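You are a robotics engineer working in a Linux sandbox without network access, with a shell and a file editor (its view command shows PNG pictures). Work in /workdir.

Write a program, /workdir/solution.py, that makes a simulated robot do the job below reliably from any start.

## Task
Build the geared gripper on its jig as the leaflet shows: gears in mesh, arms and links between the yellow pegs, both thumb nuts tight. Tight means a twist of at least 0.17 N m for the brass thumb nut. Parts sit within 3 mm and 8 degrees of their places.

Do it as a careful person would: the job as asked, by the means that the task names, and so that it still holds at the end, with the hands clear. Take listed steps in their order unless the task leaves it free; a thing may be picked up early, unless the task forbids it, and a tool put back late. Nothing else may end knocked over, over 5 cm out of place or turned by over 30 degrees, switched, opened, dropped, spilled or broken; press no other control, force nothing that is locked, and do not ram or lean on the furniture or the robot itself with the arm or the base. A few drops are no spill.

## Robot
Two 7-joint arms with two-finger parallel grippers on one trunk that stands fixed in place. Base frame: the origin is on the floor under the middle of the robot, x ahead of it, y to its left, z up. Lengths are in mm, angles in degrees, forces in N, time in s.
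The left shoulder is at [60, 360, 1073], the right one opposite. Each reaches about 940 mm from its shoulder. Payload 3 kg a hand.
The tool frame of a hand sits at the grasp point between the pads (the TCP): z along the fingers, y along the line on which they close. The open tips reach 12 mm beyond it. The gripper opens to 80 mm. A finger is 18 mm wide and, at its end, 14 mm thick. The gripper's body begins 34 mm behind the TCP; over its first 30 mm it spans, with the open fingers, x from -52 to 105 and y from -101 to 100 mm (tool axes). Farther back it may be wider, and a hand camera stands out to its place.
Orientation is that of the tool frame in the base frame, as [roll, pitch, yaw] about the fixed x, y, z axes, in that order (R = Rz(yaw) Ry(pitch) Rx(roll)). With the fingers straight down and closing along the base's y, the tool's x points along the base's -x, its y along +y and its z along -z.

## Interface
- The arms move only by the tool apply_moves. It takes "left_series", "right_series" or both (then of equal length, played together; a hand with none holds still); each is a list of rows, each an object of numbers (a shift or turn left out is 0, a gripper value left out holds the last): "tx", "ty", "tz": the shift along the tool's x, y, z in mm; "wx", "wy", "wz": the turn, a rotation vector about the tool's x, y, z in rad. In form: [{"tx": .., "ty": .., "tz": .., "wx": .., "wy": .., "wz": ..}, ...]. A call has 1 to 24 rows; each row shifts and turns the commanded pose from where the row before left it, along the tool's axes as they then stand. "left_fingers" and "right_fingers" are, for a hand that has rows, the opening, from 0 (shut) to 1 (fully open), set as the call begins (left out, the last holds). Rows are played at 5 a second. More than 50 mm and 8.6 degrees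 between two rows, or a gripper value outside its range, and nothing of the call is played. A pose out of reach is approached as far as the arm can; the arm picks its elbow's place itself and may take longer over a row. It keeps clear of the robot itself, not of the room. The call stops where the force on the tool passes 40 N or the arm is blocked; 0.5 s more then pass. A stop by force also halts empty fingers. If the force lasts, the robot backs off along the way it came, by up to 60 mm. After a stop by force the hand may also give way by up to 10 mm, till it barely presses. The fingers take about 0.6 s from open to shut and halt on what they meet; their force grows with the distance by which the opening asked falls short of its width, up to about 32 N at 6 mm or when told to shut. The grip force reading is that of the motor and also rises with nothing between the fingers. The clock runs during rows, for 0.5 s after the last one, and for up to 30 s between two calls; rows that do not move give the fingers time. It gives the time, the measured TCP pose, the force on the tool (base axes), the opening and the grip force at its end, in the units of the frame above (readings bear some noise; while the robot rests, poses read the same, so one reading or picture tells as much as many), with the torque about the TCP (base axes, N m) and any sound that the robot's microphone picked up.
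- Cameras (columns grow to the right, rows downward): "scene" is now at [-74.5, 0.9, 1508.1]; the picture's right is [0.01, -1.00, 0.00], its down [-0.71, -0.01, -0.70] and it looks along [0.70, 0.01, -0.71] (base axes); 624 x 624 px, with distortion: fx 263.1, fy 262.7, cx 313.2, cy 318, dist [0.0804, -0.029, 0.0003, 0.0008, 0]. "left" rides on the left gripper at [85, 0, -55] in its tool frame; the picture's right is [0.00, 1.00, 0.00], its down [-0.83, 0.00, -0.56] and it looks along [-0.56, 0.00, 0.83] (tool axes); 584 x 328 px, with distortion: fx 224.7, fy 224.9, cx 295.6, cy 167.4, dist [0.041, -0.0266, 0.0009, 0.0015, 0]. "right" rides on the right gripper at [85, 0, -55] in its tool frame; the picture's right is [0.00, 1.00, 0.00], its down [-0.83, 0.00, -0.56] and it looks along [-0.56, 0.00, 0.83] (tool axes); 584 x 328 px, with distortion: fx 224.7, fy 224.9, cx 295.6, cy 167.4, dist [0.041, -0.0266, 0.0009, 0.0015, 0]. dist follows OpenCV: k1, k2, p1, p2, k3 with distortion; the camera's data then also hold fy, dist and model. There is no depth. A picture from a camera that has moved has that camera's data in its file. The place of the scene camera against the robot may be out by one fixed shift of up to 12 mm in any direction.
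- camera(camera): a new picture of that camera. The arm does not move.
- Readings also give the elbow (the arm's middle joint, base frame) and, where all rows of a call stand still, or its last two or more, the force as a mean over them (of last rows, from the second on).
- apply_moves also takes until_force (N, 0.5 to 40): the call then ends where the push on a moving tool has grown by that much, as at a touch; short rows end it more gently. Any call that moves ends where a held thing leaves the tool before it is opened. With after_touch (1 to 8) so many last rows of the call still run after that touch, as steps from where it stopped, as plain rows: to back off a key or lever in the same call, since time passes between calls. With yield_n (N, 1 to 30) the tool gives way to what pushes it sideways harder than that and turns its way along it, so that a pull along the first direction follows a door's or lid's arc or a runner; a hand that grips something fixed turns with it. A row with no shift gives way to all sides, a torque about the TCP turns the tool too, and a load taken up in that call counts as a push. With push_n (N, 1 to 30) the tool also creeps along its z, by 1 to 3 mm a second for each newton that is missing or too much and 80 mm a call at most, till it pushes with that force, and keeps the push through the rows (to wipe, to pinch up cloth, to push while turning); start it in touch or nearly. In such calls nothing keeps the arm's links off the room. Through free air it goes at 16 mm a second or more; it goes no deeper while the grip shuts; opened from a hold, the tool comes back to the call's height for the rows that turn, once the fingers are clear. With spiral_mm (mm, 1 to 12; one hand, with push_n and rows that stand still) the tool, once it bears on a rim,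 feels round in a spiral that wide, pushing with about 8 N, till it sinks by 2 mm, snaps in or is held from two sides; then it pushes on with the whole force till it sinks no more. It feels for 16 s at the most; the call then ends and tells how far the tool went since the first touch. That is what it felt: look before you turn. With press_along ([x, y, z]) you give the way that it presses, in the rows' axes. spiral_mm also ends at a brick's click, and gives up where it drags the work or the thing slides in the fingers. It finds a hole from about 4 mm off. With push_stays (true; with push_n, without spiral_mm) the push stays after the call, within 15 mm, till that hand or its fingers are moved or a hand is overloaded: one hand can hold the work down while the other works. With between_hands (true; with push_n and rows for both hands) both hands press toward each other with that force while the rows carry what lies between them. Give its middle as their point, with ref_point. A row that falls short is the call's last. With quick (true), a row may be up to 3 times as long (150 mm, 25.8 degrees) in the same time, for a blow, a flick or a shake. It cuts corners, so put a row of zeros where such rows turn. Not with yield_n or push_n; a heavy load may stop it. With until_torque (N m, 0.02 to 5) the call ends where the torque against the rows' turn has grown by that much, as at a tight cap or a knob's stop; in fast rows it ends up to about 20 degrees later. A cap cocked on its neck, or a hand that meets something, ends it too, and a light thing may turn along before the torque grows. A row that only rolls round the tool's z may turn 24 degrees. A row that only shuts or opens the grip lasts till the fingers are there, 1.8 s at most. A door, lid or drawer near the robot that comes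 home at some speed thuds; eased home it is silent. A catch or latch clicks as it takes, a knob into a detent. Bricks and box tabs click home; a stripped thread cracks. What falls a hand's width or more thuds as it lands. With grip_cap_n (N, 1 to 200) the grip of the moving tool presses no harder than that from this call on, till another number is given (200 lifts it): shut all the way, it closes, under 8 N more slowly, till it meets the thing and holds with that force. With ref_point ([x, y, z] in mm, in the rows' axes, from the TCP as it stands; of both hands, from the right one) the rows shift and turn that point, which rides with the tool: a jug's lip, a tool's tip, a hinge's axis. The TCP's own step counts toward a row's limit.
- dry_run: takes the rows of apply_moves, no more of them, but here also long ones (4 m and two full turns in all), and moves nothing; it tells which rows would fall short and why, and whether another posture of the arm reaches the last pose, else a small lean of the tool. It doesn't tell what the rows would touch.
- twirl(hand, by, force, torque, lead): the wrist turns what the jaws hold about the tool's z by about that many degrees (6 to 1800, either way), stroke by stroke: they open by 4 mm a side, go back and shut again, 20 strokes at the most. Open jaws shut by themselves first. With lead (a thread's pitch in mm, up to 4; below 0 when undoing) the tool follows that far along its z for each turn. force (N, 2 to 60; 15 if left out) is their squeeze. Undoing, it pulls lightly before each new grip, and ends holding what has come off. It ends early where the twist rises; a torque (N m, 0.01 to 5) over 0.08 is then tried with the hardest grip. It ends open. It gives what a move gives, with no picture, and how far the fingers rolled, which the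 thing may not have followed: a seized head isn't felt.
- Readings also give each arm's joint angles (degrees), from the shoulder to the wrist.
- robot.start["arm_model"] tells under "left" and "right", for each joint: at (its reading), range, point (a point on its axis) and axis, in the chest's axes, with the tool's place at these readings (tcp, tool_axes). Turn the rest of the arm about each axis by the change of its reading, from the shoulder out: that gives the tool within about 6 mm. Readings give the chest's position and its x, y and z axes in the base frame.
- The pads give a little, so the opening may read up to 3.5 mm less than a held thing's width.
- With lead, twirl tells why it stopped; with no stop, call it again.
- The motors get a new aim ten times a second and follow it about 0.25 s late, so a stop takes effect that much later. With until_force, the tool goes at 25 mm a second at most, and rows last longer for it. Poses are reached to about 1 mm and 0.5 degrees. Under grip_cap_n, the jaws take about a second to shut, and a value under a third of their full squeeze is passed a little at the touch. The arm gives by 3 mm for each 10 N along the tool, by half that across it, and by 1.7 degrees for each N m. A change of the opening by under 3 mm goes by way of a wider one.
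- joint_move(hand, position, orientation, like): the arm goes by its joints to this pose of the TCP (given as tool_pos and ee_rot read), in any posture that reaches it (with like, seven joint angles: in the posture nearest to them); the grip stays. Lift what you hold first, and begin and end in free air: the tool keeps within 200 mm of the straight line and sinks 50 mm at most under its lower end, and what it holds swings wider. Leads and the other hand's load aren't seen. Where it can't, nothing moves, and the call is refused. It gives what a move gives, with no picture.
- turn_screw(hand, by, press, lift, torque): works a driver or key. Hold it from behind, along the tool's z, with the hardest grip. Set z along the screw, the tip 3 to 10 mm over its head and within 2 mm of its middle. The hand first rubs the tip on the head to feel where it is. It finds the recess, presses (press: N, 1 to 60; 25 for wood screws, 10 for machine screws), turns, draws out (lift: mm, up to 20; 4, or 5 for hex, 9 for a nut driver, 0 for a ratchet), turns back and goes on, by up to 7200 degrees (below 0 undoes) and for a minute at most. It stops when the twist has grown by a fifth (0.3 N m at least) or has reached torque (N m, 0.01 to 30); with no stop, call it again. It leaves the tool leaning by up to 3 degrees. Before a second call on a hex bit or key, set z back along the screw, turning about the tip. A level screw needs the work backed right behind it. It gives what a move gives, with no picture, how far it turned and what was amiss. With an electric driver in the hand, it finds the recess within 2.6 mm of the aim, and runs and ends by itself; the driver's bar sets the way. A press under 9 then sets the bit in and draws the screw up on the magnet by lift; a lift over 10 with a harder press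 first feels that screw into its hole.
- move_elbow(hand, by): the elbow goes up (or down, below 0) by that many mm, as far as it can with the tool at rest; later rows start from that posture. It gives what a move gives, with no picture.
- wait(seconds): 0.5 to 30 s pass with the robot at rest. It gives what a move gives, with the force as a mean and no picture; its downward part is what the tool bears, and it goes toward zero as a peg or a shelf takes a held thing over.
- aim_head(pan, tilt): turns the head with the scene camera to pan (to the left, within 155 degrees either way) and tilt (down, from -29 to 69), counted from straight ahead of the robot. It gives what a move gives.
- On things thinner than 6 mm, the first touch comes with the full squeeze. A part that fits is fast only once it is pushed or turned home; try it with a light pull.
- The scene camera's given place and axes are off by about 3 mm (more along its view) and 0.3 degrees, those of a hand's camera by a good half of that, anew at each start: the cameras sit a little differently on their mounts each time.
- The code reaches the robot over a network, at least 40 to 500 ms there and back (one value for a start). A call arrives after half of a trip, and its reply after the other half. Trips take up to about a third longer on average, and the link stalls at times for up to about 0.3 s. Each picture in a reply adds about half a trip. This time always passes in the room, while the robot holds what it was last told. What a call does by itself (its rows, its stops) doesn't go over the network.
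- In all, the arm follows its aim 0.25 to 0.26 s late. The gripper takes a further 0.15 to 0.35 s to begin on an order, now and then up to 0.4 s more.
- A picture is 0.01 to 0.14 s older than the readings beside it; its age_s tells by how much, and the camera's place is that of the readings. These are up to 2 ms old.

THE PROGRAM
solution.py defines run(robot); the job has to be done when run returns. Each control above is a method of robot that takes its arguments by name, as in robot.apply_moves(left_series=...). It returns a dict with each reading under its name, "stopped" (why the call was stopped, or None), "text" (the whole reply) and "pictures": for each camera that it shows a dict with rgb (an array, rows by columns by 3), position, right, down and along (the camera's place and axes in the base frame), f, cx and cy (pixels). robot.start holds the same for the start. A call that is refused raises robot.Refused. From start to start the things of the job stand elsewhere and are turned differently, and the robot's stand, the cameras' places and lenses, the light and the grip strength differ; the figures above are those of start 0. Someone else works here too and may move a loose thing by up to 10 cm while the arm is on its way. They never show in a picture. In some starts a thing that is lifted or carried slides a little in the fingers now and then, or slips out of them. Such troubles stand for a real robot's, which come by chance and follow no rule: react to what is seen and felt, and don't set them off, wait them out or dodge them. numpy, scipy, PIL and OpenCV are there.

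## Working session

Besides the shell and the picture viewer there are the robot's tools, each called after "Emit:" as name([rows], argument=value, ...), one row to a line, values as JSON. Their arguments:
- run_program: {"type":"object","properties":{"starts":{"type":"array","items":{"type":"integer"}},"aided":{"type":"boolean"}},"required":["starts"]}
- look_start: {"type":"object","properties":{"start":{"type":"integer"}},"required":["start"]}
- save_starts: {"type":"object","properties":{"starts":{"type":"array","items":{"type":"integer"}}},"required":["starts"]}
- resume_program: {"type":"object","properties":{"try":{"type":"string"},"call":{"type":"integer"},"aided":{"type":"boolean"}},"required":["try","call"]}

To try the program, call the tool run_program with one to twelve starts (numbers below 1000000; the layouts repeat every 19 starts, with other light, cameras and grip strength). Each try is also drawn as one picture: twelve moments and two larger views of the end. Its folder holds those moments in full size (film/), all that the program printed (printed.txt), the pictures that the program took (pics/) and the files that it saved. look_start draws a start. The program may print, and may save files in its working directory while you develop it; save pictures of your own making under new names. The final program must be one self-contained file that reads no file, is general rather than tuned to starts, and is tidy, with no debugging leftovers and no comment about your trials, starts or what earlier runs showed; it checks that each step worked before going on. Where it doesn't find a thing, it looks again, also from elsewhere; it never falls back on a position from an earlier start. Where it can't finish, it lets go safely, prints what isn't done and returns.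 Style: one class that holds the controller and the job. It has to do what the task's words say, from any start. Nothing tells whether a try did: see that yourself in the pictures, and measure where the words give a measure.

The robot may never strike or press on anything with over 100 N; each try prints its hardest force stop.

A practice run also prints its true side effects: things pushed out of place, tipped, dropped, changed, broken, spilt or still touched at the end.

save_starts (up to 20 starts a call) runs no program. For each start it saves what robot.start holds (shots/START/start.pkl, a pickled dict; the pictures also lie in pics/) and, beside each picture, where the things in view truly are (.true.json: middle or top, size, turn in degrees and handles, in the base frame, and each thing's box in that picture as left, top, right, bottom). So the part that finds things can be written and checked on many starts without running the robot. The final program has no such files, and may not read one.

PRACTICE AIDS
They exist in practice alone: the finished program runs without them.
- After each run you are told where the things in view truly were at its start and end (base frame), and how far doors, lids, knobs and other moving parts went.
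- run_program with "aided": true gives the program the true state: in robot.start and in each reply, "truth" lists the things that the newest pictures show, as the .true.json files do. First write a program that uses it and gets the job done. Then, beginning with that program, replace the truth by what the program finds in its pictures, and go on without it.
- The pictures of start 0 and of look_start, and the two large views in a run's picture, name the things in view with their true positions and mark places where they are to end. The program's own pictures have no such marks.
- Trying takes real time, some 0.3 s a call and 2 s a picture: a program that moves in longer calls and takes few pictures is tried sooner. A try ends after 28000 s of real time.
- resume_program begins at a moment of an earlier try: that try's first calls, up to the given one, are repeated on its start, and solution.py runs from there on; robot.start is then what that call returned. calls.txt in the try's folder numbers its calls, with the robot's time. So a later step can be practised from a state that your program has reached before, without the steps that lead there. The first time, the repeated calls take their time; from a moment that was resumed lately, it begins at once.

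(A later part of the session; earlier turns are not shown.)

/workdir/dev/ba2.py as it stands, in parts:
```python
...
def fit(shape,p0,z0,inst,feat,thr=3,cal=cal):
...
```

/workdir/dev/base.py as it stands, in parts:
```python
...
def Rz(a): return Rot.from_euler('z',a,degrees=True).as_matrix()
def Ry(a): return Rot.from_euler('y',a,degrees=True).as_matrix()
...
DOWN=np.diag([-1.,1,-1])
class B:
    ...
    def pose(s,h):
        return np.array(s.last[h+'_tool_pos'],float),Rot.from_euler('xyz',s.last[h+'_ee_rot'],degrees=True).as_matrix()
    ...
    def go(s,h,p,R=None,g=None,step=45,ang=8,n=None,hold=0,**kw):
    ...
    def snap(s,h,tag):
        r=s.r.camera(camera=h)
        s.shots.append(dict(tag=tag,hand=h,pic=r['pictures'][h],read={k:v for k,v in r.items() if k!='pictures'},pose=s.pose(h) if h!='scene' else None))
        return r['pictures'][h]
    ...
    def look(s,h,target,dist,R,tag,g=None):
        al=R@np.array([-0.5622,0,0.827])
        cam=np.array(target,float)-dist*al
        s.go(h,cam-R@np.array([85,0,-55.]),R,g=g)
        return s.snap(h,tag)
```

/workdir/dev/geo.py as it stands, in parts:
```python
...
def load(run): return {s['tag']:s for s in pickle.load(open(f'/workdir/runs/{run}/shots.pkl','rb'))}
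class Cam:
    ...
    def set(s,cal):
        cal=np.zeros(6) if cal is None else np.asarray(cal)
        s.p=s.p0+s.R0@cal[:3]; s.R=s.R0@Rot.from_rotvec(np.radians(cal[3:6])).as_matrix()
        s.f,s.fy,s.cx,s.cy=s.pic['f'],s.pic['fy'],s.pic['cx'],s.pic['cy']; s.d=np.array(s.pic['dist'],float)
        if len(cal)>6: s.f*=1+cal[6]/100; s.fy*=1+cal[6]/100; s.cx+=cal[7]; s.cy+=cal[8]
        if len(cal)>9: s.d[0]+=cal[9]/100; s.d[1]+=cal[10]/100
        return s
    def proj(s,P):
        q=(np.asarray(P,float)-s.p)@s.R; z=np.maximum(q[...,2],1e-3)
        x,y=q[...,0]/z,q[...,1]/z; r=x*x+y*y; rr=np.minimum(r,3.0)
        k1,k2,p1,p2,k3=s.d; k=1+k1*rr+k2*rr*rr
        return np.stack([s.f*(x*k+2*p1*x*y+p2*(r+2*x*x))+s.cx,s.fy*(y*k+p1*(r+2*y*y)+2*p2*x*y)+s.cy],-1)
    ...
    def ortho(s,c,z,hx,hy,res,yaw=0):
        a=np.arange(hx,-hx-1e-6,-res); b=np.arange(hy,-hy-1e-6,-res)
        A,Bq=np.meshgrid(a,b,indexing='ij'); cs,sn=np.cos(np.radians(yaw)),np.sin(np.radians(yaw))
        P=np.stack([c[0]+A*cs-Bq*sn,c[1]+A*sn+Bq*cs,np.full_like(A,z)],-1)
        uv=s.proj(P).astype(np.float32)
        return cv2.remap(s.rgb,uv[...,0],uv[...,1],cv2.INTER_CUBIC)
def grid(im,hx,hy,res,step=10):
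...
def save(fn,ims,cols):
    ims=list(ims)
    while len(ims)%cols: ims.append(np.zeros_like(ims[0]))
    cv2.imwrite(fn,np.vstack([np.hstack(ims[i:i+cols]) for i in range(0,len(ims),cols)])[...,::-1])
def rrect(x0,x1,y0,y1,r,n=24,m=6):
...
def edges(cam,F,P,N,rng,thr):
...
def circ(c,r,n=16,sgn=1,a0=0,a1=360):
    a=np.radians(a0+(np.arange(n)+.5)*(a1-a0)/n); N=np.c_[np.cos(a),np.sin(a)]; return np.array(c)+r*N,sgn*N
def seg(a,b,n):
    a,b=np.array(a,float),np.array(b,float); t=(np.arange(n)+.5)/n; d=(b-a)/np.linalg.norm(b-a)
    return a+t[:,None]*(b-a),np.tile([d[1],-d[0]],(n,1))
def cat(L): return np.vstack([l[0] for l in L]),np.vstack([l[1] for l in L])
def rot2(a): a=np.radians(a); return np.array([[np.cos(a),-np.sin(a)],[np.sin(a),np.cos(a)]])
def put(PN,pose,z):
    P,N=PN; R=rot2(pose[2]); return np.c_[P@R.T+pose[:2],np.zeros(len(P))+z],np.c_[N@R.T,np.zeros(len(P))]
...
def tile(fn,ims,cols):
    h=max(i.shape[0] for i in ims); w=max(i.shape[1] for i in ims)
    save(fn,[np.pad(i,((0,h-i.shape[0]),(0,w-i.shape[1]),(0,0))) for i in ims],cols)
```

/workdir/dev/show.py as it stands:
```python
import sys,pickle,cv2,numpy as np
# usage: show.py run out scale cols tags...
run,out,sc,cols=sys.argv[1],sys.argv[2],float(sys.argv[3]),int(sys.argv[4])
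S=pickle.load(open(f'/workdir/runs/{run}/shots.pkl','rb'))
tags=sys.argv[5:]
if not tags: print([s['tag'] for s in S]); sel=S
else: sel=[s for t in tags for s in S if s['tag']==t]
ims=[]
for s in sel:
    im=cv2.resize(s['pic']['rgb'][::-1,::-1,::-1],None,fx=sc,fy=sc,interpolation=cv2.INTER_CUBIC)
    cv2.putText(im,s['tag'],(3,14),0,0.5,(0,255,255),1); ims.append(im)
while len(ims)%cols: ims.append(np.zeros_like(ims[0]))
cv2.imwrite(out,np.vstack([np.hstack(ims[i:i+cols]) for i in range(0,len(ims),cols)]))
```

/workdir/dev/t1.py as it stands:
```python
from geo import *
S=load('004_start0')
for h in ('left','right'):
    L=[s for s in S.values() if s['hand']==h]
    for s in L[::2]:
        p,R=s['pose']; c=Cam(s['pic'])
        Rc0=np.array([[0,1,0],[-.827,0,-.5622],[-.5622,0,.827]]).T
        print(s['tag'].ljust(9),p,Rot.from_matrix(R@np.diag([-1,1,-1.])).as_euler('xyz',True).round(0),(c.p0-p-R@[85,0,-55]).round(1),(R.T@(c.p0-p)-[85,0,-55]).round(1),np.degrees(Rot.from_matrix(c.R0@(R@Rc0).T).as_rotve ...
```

View /workdir/pics/a.png

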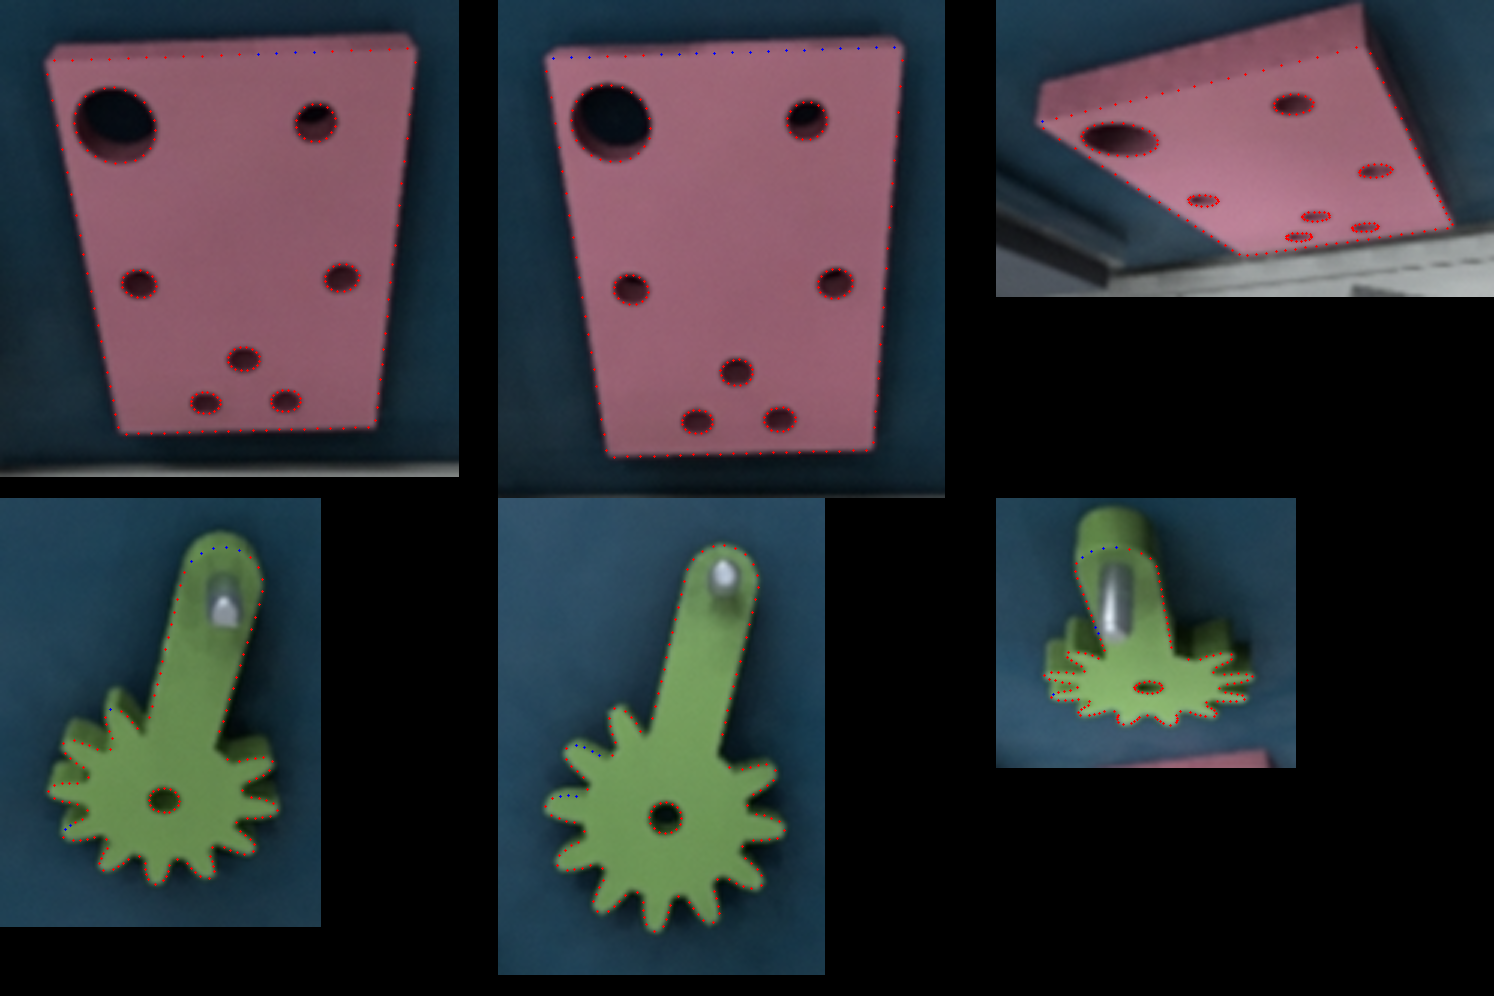

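```bash
cd /workdir/dev; cat > ba3.py <<'E'
from geo import *
S=load('004_start0'); x=np.load('ba1_6.npy'); cal=x[:6]
C=np.array([717+(x[11]+x[12])/2,-60+(x[13]+x[14])/2]); z0=x[16]; print(C,z0)
pins=np.array([(0,20),(0,-20),(33.75,9),(33.75,-9),(-33.3,-20),(20.8,0),(-32.8,14)])
O=C+[1.0,0]
# vertical-plane views of each pin, one row per camera
rows=[]
for t in ['jig9','jig4','jig7']:
    c=Cam(S[t]['pic'],cal); row=[]
    for p in pins:
        q=O+p; d=q-c.p[:2]; d/=np.linalg.norm(d); s=np.array([d[1],-d[0],0])
        a,z=np.meshgrid(np.arange(-7,7.01,.08),np.arange(30,-3,-.08))
        P=np.r_[q,z0]+a[...,None]*s+z[...,None]*[0,0,1]
        uv=c.proj(P).astype(np.float32); im=cv2.remap(c.rgb,uv[...,0],uv[...,1],cv2.INTER_CUBIC)
        for zz in range(0,30,5): im[int((30-zz)/.08),::5]=(255,255,0)
        for aa in (-2.5,0,2.5): im[::8,int(round((7+aa)/.08))]=(0,255,0)
        row.append(im)
    rows+=row
save('/workdir/pics/a.png',rows,7)
E
python3 ba3.py
```

```text
[679.6796839  -59.35525143] 757.2695850086133
```

View /workdir/pics/a.png

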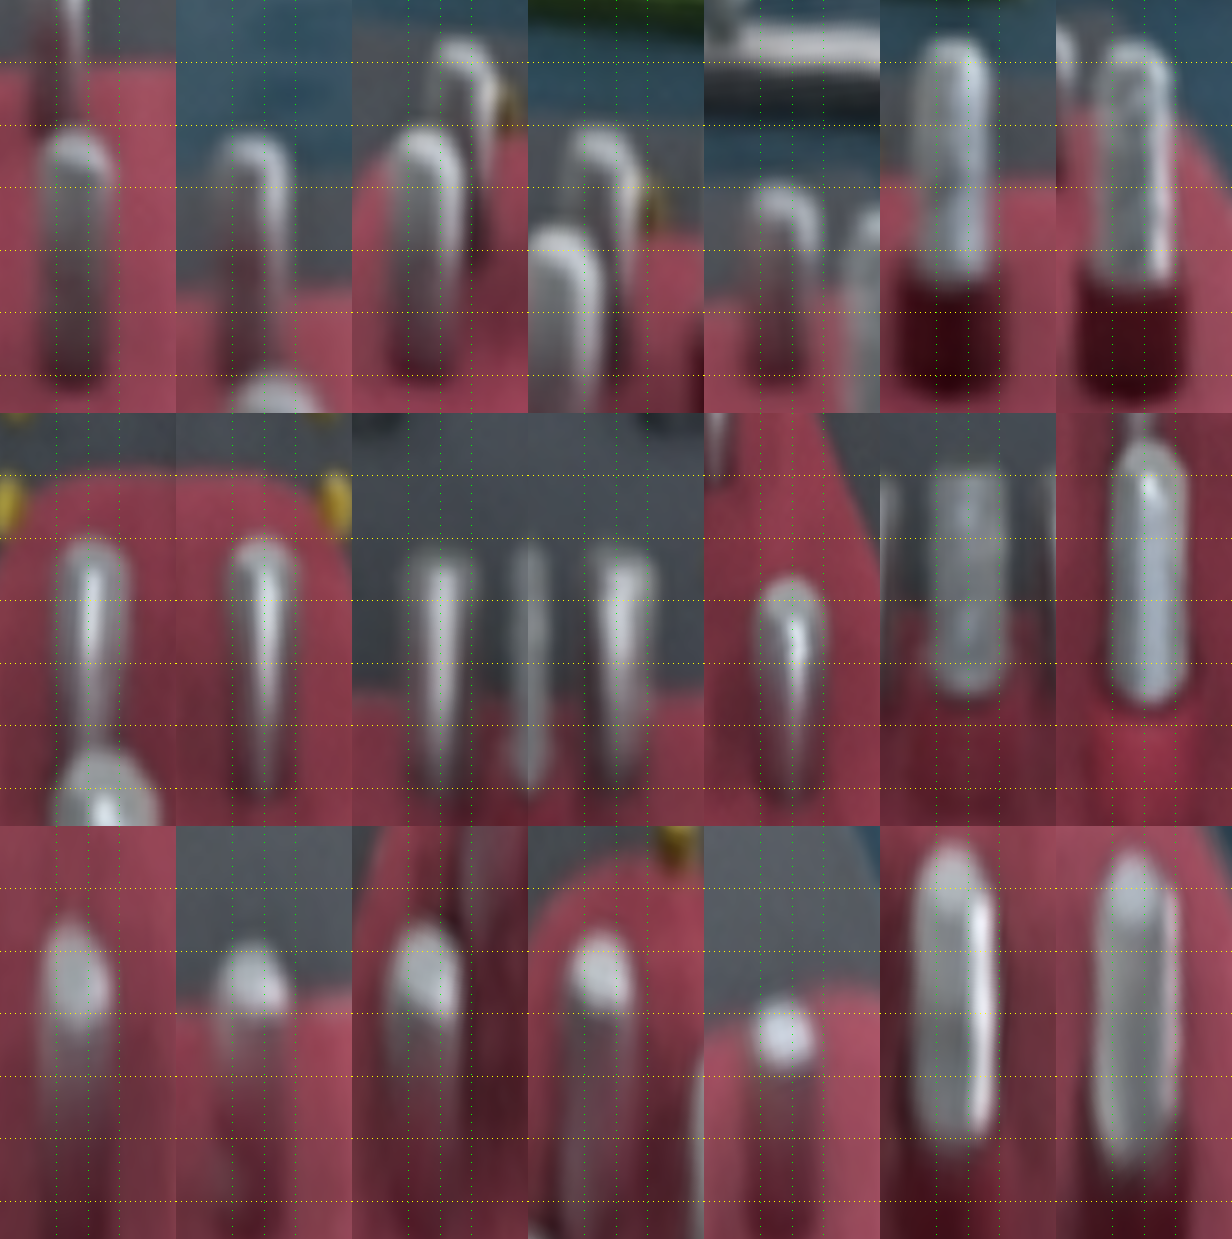

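```bash
cd /workdir/dev; cat > ba4.py <<'E'
from geo import *
S=load('004_start0')
def link(p):
    L,hw,rh=p
    return cat([circ((0,0),rh,16,-1),seg((0,-hw),(L,-hw),16),seg((L,hw),(0,hw),16),circ((L,0),hw,10,1,-90,90),circ((0,0),hw,10,1,90,270)])
inst=[((609-22.5*.94,-183+22.5*.34,-20),['str00','str01','str02','str03']),((609-22.5*.978,-244+22.5*.2,-12),['str10','str11','str12','str13'])]
cams=[[Cam(S[t]['pic']) for t in i[1]] for i in inst]
x=np.r_[45,6.5,3,np.zeros(6),np.ravel([i[0] for i in inst])]
for rng in (8,8,6,4,3,2,1.5):
    obs=[]
    for k,cs in enumerate(cams):
        P,N=put(link(x[:3]),x[9+3*k:12+3*k],747.85)
        for c in cs: obs.append((k,c,*edges(c.set(x[3:9]),c.rgb[...,0].astype(np.float32),P,N,rng,4)))
    def res(x):
        PP=[put(link(x[:3]),x[9+3*k:12+3*k],747.85)[0] for k in range(2)]
        return np.concatenate([np.sum((c.set(x[3:9]).proj(PP[k])-e)*nn,1)[ok] for k,c,e,nn,ok in obs]+[x[3:9]*[.05,.05,.05,1,1,1],(x[:3]-[45,6.5,3])*(10 if rng>4 else 0)])
    o=least_squares(res,x,loss='cauchy',f_scale=max(.25,rng/5)); x=o.x
print(x.round(2),np.median(np.abs(o.fun))); cal=x[3:9]; np.save('calR.npy',cal)
def o(t,c,z,yaw,hx=50,hy=25): return grid(Cam(S[t]['pic'],cal).ortho(c,z,hx,hy,.13,yaw),hx,hy,.13,5)
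tile('/workdir/pics/a.png',[o('lef01',(750,-207),747.85,9-18),o('rig01',(712,-296),747.85,195+18),o('rig01',(712,-296),761.85,195+18),o('dri01',(617,-294),747.85,19)],4)
E
python3 ba4.py
```

```text
[ 4.6870e+01  7.1000e+00  3.1300e+00  6.0000e-01  2.0300e+00 -4.6700e+00
  1.3000e-01  1.8000e-01  1.6000e-01  5.8689e+02 -1.7513e+02 -2.0490e+01
  5.8608e+02 -2.3959e+02 -1.2540e+01] 0.12110574053241793
```

View /workdir/pics/a.png

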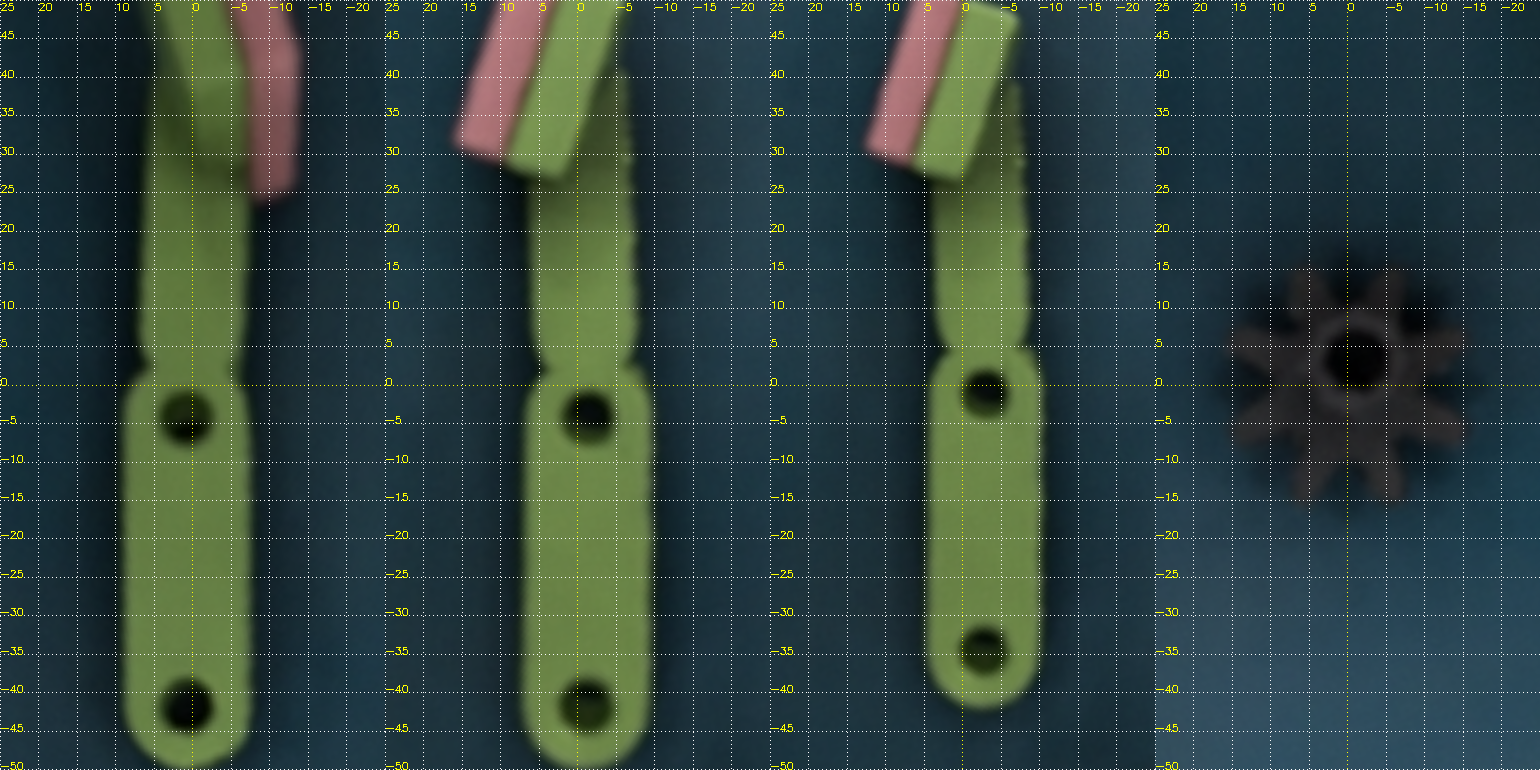

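```bash
cd /workdir; cat >> dev/base.py <<'E'
    def fine(s,h,p,R,tol=.35,n=3,**kw):
        p=np.array(p,float); s.go(h,p,R,hold=1,**kw)
        for i in range(n):
            q,Q=s.pose(h)
            if np.linalg.norm(q-p)<tol: break
            s.cmd[h]=(q,Q); s.go(h,p,R,hold=1)
        s.cmd[h]=(p,R)
    def rest(s,h,tag):
        s.last=s.r.wait(seconds=0.5); return s.snap(h,tag)
    def info(s,h,msg=''):
        L=s.last; print('   ',msg,L[h+'_tool_pos'],'F',L[h+'_force'],'T',L[h+'_wrist_torque'],'w',L[h+'_gripper_width'],L[h+'_gripper_force'],[l for l in L['text'].split('\n') if not l.startswith(('left_','right_','chest','head','time','truth')) and 'allow a turn' not in l])
    def truth(s,name):
        print('   TRUTH',[(t['centre'],t['yaw'],t['tilt'],t['foot_top_z']) for t in s.last.get('truth',[]) if t['name']==name])
E
cat dev/base.py > solution.py; cat >> solution.py <<'E'
def d2(a): return np.array([np.cos(np.radians(a)),np.sin(np.radians(a))])
def run(robot):
    b=B(robot)
    O=np.array([682,-60.]); Z=757.75
    b.go('left',[595,250,981])
    h='right'
    b.go(h,[680,-100,900],DOWN)
    for i,(yaw,pit,d,off) in enumerate([(0,0,170,(0,0)),(0,0,135,(-30,20)),(0,-25,150,(-20,-30)),(45,0,150,(-20,30)),(-40,0,150,(-20,0)),(90,0,150,(-30,0)),(90,-30,170,(0,0))]):
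        b.look(h,[717+off[0],-60+off[1],765],d,Rz(yaw)@Ry(pit)@DOWN,f'x'); b.shots.pop(); b.rest(h,f'rjig{i}')
    b.go(h,[660,-130,860],DOWN)
    b.go(h,[660,-180,765],DOWN,g=0)
    b.go(h,[660,-180,745],n=20,until_force=3); b.info(h,'touch')
    b.last=robot.wait(seconds=.5); b.info(h,'touch')
    b.cmd[h]=b.pose(h)
    b.go(h,[660,-180,860],DOWN,g=1)
    b.go(h,[560,-400,950],DOWN)
    h='left'
    for tag,hub,yaw,side in [('A',(617.4,204.3),-15.9,1),('B',(655.1,82.1),166.4-360,-1)]:
        g=np.array(hub)+32*d2(yaw); R=Rz(yaw)@DOWN
        b.go(h,[*g,860],Rz(yaw/2)@DOWN)
        b.go(h,[*g,800],R,g=.35,ang=8)
        b.fine(h,[*g,770],R); b.rest(h,tag+'pre')
        b.fine(h,[*g,754.5],R); b.rest(h,tag+'down'); b.info(h)
        b.go(h,[*g,754.5],R,g=0,hold=5); b.info(h,'grip'); b.snap(h,tag+'grip')
        b.go(h,[*g,820],R); b.rest(h,tag+'lift'); b.info(h,'lift')
        a=37.5*side; R=Rz(a)@DOWN; t=O+[0,20*side]+32*d2(a)
        b.go(h,[*((g+t)/2),825],Rz((a+yaw)/2)@DOWN)
        b.go(h,[*t,820],R)
        z=Z+14.5
        b.fine(h,[*t,z+21],R); b.rest(h,tag+'hover'); b.info(h,'hover')
        for dz in (17,13,9,7,5,4,3,2,1,0):
            b.go(h,[*t,z+dz],R,n=4); b.info(h,f'dz {dz}')
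            if dz in (13,4): b.snap(h,tag+f'dz{dz}')
            if b.last[h+'_force'][2]>6: break
        b.snap(h,tag+'seat')
        b.go(h,b.cmd[h][0],R,g=.25,hold=4); b.info(h,'open'); b.snap(h,tag+'open')
        b.go(h,[*t,820],R); b.rest(h,tag+'after'); b.last=robot.camera(camera='scene')|b.last; b.truth('gear arm')
    b.save()
E
```

```text
(no output)
```

Emit:
run_program(starts=[0], aided=true)

```text
start 0: the program ran to its end; ended at 173 s after 127 calls; force stops 0; side effects: none; picture: runs/005_start0/film.png
truly, at the start (base frame, mm): gear arm middle [641.0, 86.0, 750.0], turned 166.0 degrees; straight link middle [609.0, -183.0, 750.0], turned -20.0 degrees; left jaw middle [750.0, -207.0, 751.0], turned -81.0 degrees; gear arm middle [631.0, 201.0, 750.0], turned -16.0 degrees; straight link middle [609.0, -244.0, 750.0], turned -12.0 degrees; right jaw middle [712.0, -296.0, 751.0], turned 105.0 degrees; drive pinion middle [617.0, -294.0, 753.0], turned 19.0 degrees; cover plate middle [771.0, 66.0, 744.0], turned -88.0 degrees; brass thumb nut middle [752.0, 198.0, 747.0], turned -175.0 degrees; brass thumb nut middle [789.0, 147.0, 747.0], turned 169.0 degrees; gripper jig middle [717.0, -60.0, 762.0], turned -90.0 degrees; ink pad middle [650.0, -500.0, 808.0], turned -90.0 degrees; blue lead middle [653.0, 345.0, 743.0]; gripper leaflet middle [888.0, -60.0, 889.0], turned -90.0 degrees; blue plug middle [742.0, 319.0, 746.0], turned -90.0 degrees; blue plug middle [742.0, 371.0, 746.0], turned -90.0 degrees
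truly, at the end (base frame, mm): gear arm middle [693.0, -89.0, 768.0], turned -38.0 degrees; straight link middle [609.0, -183.0, 750.0], turned -20.0 degrees; left jaw middle [750.0, -207.0, 751.0], turned -81.0 degrees; gear arm middle [694.0, -31.0, 768.0], turned 37.0 degrees; straight link middle [609.0, -244.0, 750.0], turned -12.0 degrees; right jaw middle [712.0, -296.0, 751.0], turned 105.0 degrees; drive pinion middle [617.0, -294.0, 753.0], turned 19.0 degrees; cover plate middle [771.0, 66.0, 744.0], turned -88.0 degrees; brass thumb nut middle [752.0, 198.0, 747.0], turned -175.0 degrees; brass thumb nut middle [789.0, 147.0, 747.0], turned 169.0 degrees; gripper jig middle [717.0, -60.0, 762.0], turned -90.0 degrees; gripper leaflet middle [888.0, -60.0, 889.0], turned -90.0 degrees; ink pad middle [650.0, -500.0, 808.0], turned -90.0 degrees; rubber stamp middle [810.0, -490.0, 839.0], turned -90.0 degrees; test card middle [630.0, -670.0, 800.0], turned -85.0 degrees; nail brush middle [830.0, -650.0, 817.0], turned -100.0 degrees
 dz 17 [706.9, -99.8, 789.7] F [1.0, -1.0, 0.2] T [0.0, 0.01, -0.01] w 11.7 31.7 []
left go [707.4 -99.5 785.2] -> [707.2 -99.4 785.7] err [-0.2  0.1  0.5] [-0.04  0.28  0.3 ] None F [-0.7, 2.7, 0.5] w 11.7 t 151.8
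    dz 13 [707.2, -99.4, 785.7] F [-0.7, 2.7, 0.5] T [0.03, 0.0, -0.01] w 11.7 32.1 []
left go [707.4 -99.5 781.2] -> [707.3 -99.3 781.7] err [-0.1  0.2  0.5] [0.02 0.36 0.3 ] None F [-1.1, 4.1, 0.7] w 11.7 t 153.9
    dz 9 [707.3, -99.3, 781.7] F [-1.1, 4.1, 0.7] T [0.07, 0.04, -0.05] w 11.7 32.3 []
left go [707.4 -99.5 779.2] -> [707.1 -99.3 779. ] err [-0.3  0.2 -0.2] [-0.04  0.28  0.3 ] None F [-1.4, 2.5, 1.8] w 11.7 t 155.6
    dz 7 [707.1, -99.3, 779.0] F [-1.4, 2.5, 1.8] T [0.04, 0.02, -0.04] w 11.7 31.9 []
left go [707.4 -99.5 777.2] -> [707.3 -99.5 776.5] err [-0.1 -0.  -0.8] [-0.04  0.28  0.2 ] None F [-0.8, 2.8, 1.3] w 11.7 t 157.2
    dz 5 [707.3, -99.5, 776.5] F [-0.8, 2.8, 1.3] T [0.08, 0.04, -0.08] w 11.7 31.9 []
left go [707.4 -99.5 776.2] -> [707.3 -99.5 776.3] err [-0.1 -0.   0. ] [-0.04  0.28  0.2 ] None F [-0.8, 3.2, -0.1] w 11.7 t 158.9
    dz 4 [707.3, -99.5, 776.3] F [-0.8, 3.2, -0.1] T [0.05, 0.01, -0.03] w 11.7 31.9 []
left go [707.4 -99.5 775.2] -> [707.3 -99.5 776.1] err [-0.1 -0.   0.9] [-0.04  0.28  0.2 ] None F [-0.8, 2.8, 0.5] w 11.7 t 161.0
    dz 3 [707.3, -99.5, 776.1] F [-0.8, 2.8, 0.5] T [0.08, 0.04, -0.05] w 11.7 32.2 []
left go [707.4 -99.5 774.2] -> [707.1 -99.5 774.9] err [-0.3 -0.   0.6] [-0.04  0.28  0.2 ] None F [-0.3, 3.2, 1.0] w 11.7 t 162.7
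    dz 2 [707.1, -99.5, 774.9] F [-0.3, 3.2, 1.0] T [0.05, 0.04, -0.07] w 11.7 32.0 []
left go [707.4 -99.5 773.2] -> [707.1 -99.5 774.6] err [-0.3 -0.   1.4] [-0.04  0.28  0.3 ] None F [-1.9, 4.1, 2.8] w 11.7 t 164.3
    dz 1 [707.1, -99.5, 774.6] F [-1.9, 4.1, 2.8] T [0.07, 0.01, -0.14] w 11.7 32.6 []
left go [707.4 -99.5 772.2] -> [707.1 -99.5 774.5] err [-0.3 -0.   2.2] [0.1 0.3 0.2] None F [-2.6, 4.8, 3.1] w 11.7 t 166.0
    dz 0 [707.1, -99.5, 774.5] F [-2.6, 4.8, 3.1] T [0.1, 0.02, -0.02] w 11.7 32.7 []
left go [707.4 -99.5 772.2] -> [707.1 -99.4 774.5] err [-0.3  0.1  2.2] [-0.04  0.28  0.2 ] None F [-0.3, 0.3, 0.6] w 20.1 t 169.0
    open [707.1, -99.4, 774.5] F [-0.3, 0.3, 0.6] T [0.03, -0.01, -0.01] w 20.1 0.0 []
left go [707.4 -99.5 820. ] -> [ 707.1 -100.2  821. ] err [-0.3 -0.7  1. ] [-0.04  0.28  0.2 ] None F [0.0, 0.3, 0.2] w 20.1 t 170.8
   TRUTH [([693.0, -89.0, 768.0], -38.0, 0, [758.0, 778.0]), ([694.0, -31.0, 768.0], 37.0, 0, [758.0, 778.0])]
```

```bash
cd /workdir; grep -v ' go ' runs/005_start0/printed.txt | cut -c1-230 | head -32; python3 dev/show.py 005_start0 pics/a.png 1.3 2 Apre Alift Ahover Aseat Bseat Bafter; sed -i 's/004_start0/005_start0/; s/L\[::2\]/[s for s in L if s["tag"][:4]=="rjig" or s["tag"][1:] in ("pre","lift","hover","after")]/' dev/t1.py; cd dev; python3 t1.py
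```

```text
   TEXT ["right joints allow a turn about the tool's z of: [130.0, -260.0]", "stopped in row 15 (right hand): the force on the tool changed by as much as was asked; the commanded pose now lies on the row's line, as far along as th
    touch [660.2, -180.6, 752.2] F [-0.1, 1.4, -0.2] T [0.02, -0.02, -0.01] w 0.0 24.9 ["stopped in row 15 (right hand): the force on the tool changed by as much as was asked; the commanded pose now lies on the row's line, as far 
    touch [660.3, -180.6, 752.2] F [0.3, 0.0, 0.2] T [0.0, 0.02, 0.02] w 0.0 25.5 []
     [647.7, 195.0, 754.6] F [-0.7, 0.0, -0.8] T [-0.05, 0.01, -0.01] w 28.1 0.2 []
    grip [647.7, 195.0, 754.6] F [-0.9, 0.5, -0.3] T [0.01, 0.01, -0.03] w 12.0 32.5 []
    lift [648.5, 195.0, 820.0] F [-0.3, 1.2, -0.9] T [0.03, 0.0, -0.03] w 11.9 32.2 []
    hover [707.2, -20.5, 792.6] F [1.1, -0.4, -0.3] T [0.0, -0.01, -0.01] w 11.9 32.2 []
    dz 17 [707.7, -20.6, 788.7] F [0.2, 0.3, -0.4] T [0.0, -0.02, -0.01] w 11.9 32.0 []
    dz 13 [708.0, -20.6, 784.8] F [-1.1, -0.3, -2.0] T [-0.04, 0.06, 0.02] w 11.9 32.1 []
    dz 9 [707.8, -20.8, 781.1] F [0.3, -0.5, -0.1] T [-0.03, 0.01, -0.03] w 11.9 32.2 []
    dz 7 [707.7, -20.6, 778.8] F [0.7, 1.1, -0.7] T [0.01, -0.02, 0.03] w 11.9 31.9 []
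    dz 5 [707.8, -20.4, 776.5] F [0.0, -0.5, 0.2] T [-0.02, -0.02, -0.01] w 11.9 31.8 []
    dz 4 [707.9, -20.4, 776.7] F [0.5, -0.3, -0.1] T [0.01, 0.03, 0.0] w 11.9 32.3 []
    dz 3 [707.8, -20.4, 775.5] F [0.3, -0.3, 0.0] T [-0.02, 0.0, -0.01] w 11.9 32.1 []
    dz 2 [707.9, -20.6, 774.6] F [-0.3, 0.6, -0.7] T [-0.02, -0.02, 0.04] w 11.9 32.1 []
    dz 1 [707.9, -20.6, 774.6] F [0.2, 0.0, 0.3] T [0.0, 0.02, 0.01] w 11.9 32.0 []
    dz 0 [707.9, -20.7, 774.3] F [-0.2, 0.3, 1.9] T [-0.01, 0.02, 0.04] w 11.9 32.3 []
    open [707.8, -20.4, 774.3] F [-1.0, 0.0, 3.2] T [0.04, 0.05, 0.01] w 20.2 0.5 []
   TRUTH [([641.0, 86.0, 750.0], 166.0, 0, [740.0, 760.0]), ([694.0, -31.0, 768.0], 37.0, 0, [758.0, 778.0])]
     [624.5, 89.7, 754.2] F [-0.9, -0.9, -0.4] T [0.01, 0.01, -0.01] w 27.7 0.1 []
    grip [624.5, 89.6, 754.1] F [0.3, 0.0, 0.4] T [-0.01, 0.0, 0.02] w 11.7 31.7 []
    lift [624.5, 89.2, 819.4] F [-0.2, -0.4, -0.2] T [0.0, 0.02, -0.01] w 11.7 31.8 []
    hover [707.2, -99.8, 793.1] F [0.0, -0.8, -0.3] T [-0.02, -0.01, -0.01] w 11.7 32.0 []
    dz 17 [706.9, -99.8, 789.7] F [1.0, -1.0, 0.2] T [0.0, 0.01, -0.01] w 11.7 31.7 []
    dz 13 [707.2, -99.4, 785.7] F [-0.7, 2.7, 0.5] T [0.03, 0.0, -0.01] w 11.7 32.1 []
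    dz 9 [707.3, -99.3, 781.7] F [-1.1, 4.1, 0.7] T [0.07, 0.04, -0.05] w 11.7 32.3 []
    dz 7 [707.1, -99.3, 779.0] F [-1.4, 2.5, 1.8] T [0.04, 0.02, -0.04] w 11.7 31.9 []
    dz 5 [707.3, -99.5, 776.5] F [-0.8, 2.8, 1.3] T [0.08, 0.04, -0.08] w 11.7 31.9 []
    dz 4 [707.3, -99.5, 776.3] F [-0.8, 3.2, -0.1] T [0.05, 0.01, -0.03] w 11.7 31.9 []
    dz 3 [707.3, -99.5, 776.1] F [-0.8, 2.8, 0.5] T [0.08, 0.04, -0.05] w 11.7 32.2 []
    dz 2 [707.1, -99.5, 774.9] F [-0.3, 3.2, 1.0] T [0.05, 0.04, -0.07] w 11.7 32.0 []
    dz 1 [707.1, -99.5, 774.6] F [-1.9, 4.1, 2.8] T [0.07, 0.01, -0.14] w 11.7 32.6 []
Apre      [647.9 195.  770.6] [ -0.   0. -16.] [-0.7  0.8 -0.8] [0.9 0.6 0.8] [-0.01  0.02  0.05]
Alift     [648.5 195.  820. ] [  0.   0. -16.] [-0.4  0.9 -0.4] [0.6 0.7 0.4] [-0.01  0.03  0.09]
Ahover    [707.2 -20.5 792.6] [-0. -0. 37.] [-0.3  0.8 -0.4] [-0.2  0.8  0.4] [-0.07 -0.05  0.01]
Aafter    [708.1 -19.6 820.3] [-0. -0. 37.] [-0.7  0.6 -0.5] [0.2 0.9 0.4] [-0.04 -0.05  0.02]
Bpre      [624.   89.9 769.9] [  0.  -0. 167.] [ 0.1  0.5 -0.6] [-0.1 -0.5  0.6] [-0.08 -0.05  0.09]
Blift     [624.5  89.2 819.4] [  0.   0. 166.] [-0.4  0.7 -0.3] [-0.6 -0.6  0.3] [-0.12 -0.04  0.03]
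Bhover    [707.2 -99.8 793.1] [ -0.   0. -37.] [-0.6  0.7 -0.7] [0.8 0.2 0.7] [-0.05 -0.02 -0.  ]
Bafter    [ 706.9 -100.4  820.7] [ -0.   0. -37.] [-0.6  1.  -0.5] [1.  0.4 0.5] [-0.05 -0.04  0.05]
rjig0     [706.6 -59.8 851.3] [ 0.  0. -0.] [-0.3 -0.3 -0.2] [ 0.3 -0.3  0.2] [-0.06 -0.03  0.04]
rjig1     [695.8 -40.3 822.8] [ 0.  0. -0.] [-0.5 -0.4 -0.1] [ 0.5 -0.4  0.1] [-0.06 -0.02  0.04]
rjig2     [669.  -90.7 828.1] [ -0. -25.  -0.] [-0.5  0.1 -0.3] [0.6 0.1 0.1] [-0.09 -0.06 -0.02]
rjig3     [697.3 -29.9 834.7] [-0.  0. 45.] [-0.3 -0.3  0. ] [ 0.4 -0.   0. ] [-0.06 -0.02  0.  ]
rjig4     [697.9 -61.1 834.7] [  0.   0. -40.] [-0.4 -0.   0. ] [ 0.3 -0.3 -0. ] [-0.07 -0.01  0.08]
rjig5     [687.2 -59.6 834.3] [ 0.  0. 90.] [-0.5 -0.5 -0.3] [0.5 0.5 0.3] [-0.01 -0.05  0.05]
rjig6     [ 717.  -112.7  834.5] [ -0. -30.  90.] [-0.3 -0.4 -0.2] [0.5 0.3 0. ] [-0.11 -0.01  0.02]
```

View /workdir/pics/a.png

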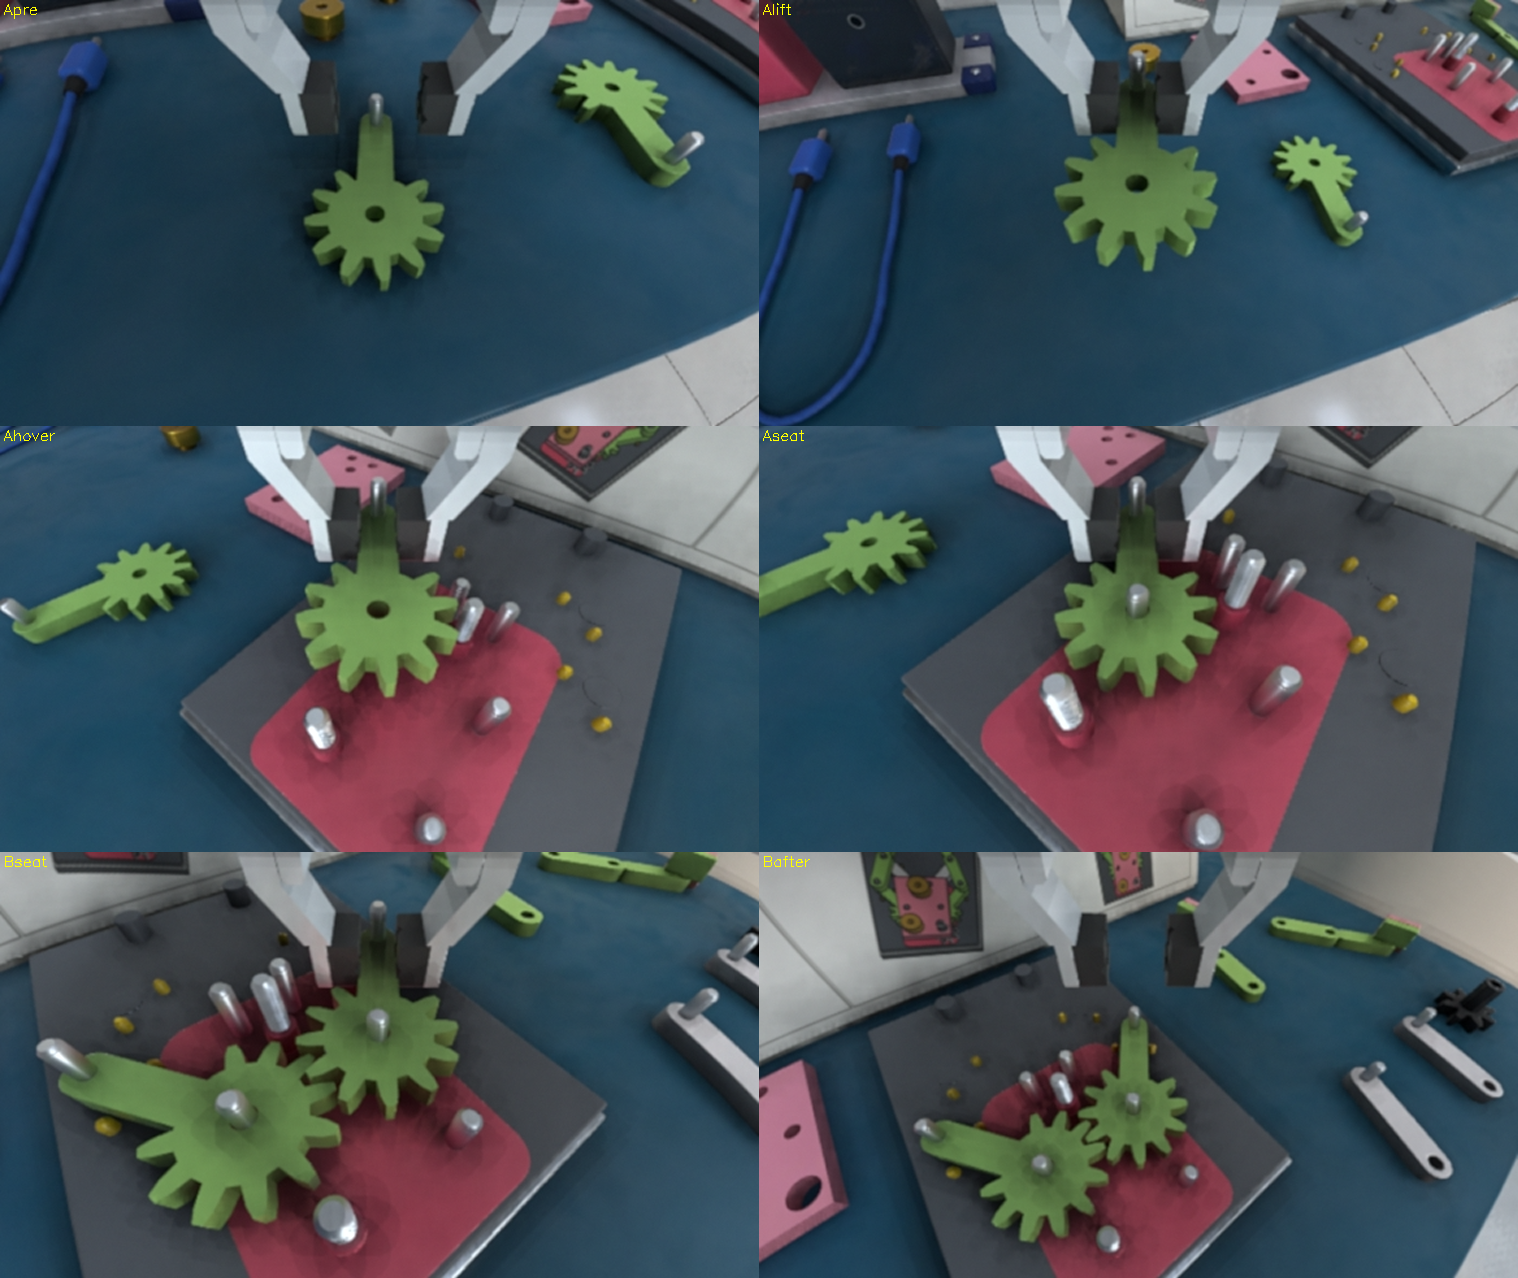

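```bash
cd /workdir/dev; cat > ba5.py <<'E'
from geo import *
from ba2 import fit
import ba2
S5=load('005_start0'); S=load('004_start0')
cams=[Cam(S5[f'rjig{i}']['pic']) for i in range(7)]
x=np.r_[np.zeros(6),682,-60,0,757.6,-50,46,34]
def model(x): return put(rrect(x[10],46,-x[12],x[12],10),x[6:9],x[9])
for rng in (9,6,3,2,2):
    P,N=model(x); obs=[]
    for c in cams:
        im=c.rgb.astype(np.float32); obs.append(edges(c.set(x[:6]),im[...,0]-im[...,1],P,N,rng,6))
    def res(x):
        P,N=model(x); return np.concatenate([np.sum((c.set(x[:6]).proj(P)-e)*n,1)[ok] for c,(e,n,ok) in zip(cams,obs)]+[x[:6]*.01,[x[11]-46]])
    o=least_squares(res,x,loss='soft_l1',f_scale=.2); x=o.x
np.set_printoptions(suppress=True)
print(x.round(2),np.median(np.abs(o.fun))); cal=x[:6]; np.save('calR.npy',cal)
def link(p):
    L,hw,rh=p
    return cat([circ((0,0),rh,16,-1),seg((0,-hw),(L,-hw),16),seg((L,hw),(0,hw),16),circ((L,0),hw,10,1,-90,90),circ((0,0),hw,10,1,90,270)])
inst=[((609-22.5*.94,-183+22.5*.34,-20),['str00','str01','str02','str03']),((609-22.5*.978,-244+22.5*.2,-12),['str10','str11','str12','str13'])]
ims=fit(link,[45,6.5,3],747.8,inst,lambda a:a[...,0],cal=cal)
def jaw(p,s=1):
    L,hw,rh,h2,ang,x2=p; R=rot2(ang*s)
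    b=cat([seg((x2,-h2),(25,-h2),6),seg((25,h2),(x2,h2),6)])
    return cat([circ((0,0),rh,16,-1),circ((L,0),rh,16,-1),seg((0,-hw),(L,-hw),16),seg((L,hw),(0,hw),16),circ((0,0),hw,10,1,90,270),circ((L,0),hw,2,1,50,90),circ((L,0),hw,2,1,-90,-50),(b[0]@R.T+[L,0],b[1]@R.T)])
ims+=fit(jaw,[35.5,7.7,3.2,6.5,-2,11],747.8,[((750-39.5*.988,-207+39.5*.156+.7,-9),['lef00','lef01','lef02'])],lambda a:a[...,1],cal=cal)
ims+=fit(lambda p:jaw(p,-1),[35.5,7.7,3.2,6.5,-2,11],747.8,[((712+39.5*.839-.6,-296+39.5*.545+.9,213),['rig00','rig01','rig02'])],lambda a:a[...,1],cal=cal)
def o(t,c,z,yaw,hx=50,hy=25): return grid(Cam(S[t]['pic'],cal).ortho(c,z,hx,hy,.13,yaw),hx,hy,.13,5)
tile('/workdir/pics/b.png',[o('rig01',(712,-296),761.85,195),o('rig00',(712,-296),761.85,195),o('dri01',(617,-294),747.85,19),o('dri01',(617,-294),765.85,19)],4)
tile('/workdir/pics/a.png',ims[:3]+ims[8:],3)
E
python3 ba5.py
```

```text
[  0.43   1.2    2.02   0.01   0.17   0.1  681.61 -60.47  -0.05 756.95
 -50.16  46.    34.08] 0.196956534586251
par [44.56  6.76  3.  ] z 747.6 poses [ 587.62 -175.78  -20.43  586.88 -240.05  -12.49] res 0.14
par [35.35  7.68  3.21  6.42 -3.35 10.61] z 748.03 poses [ 710.08 -200.42   -8.74] res 0.11
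par [35.56  7.73  3.22  6.19 -3.05 10.27] z 747.52 poses [ 743.88 -273.66  212.6 ] res 0.13
```

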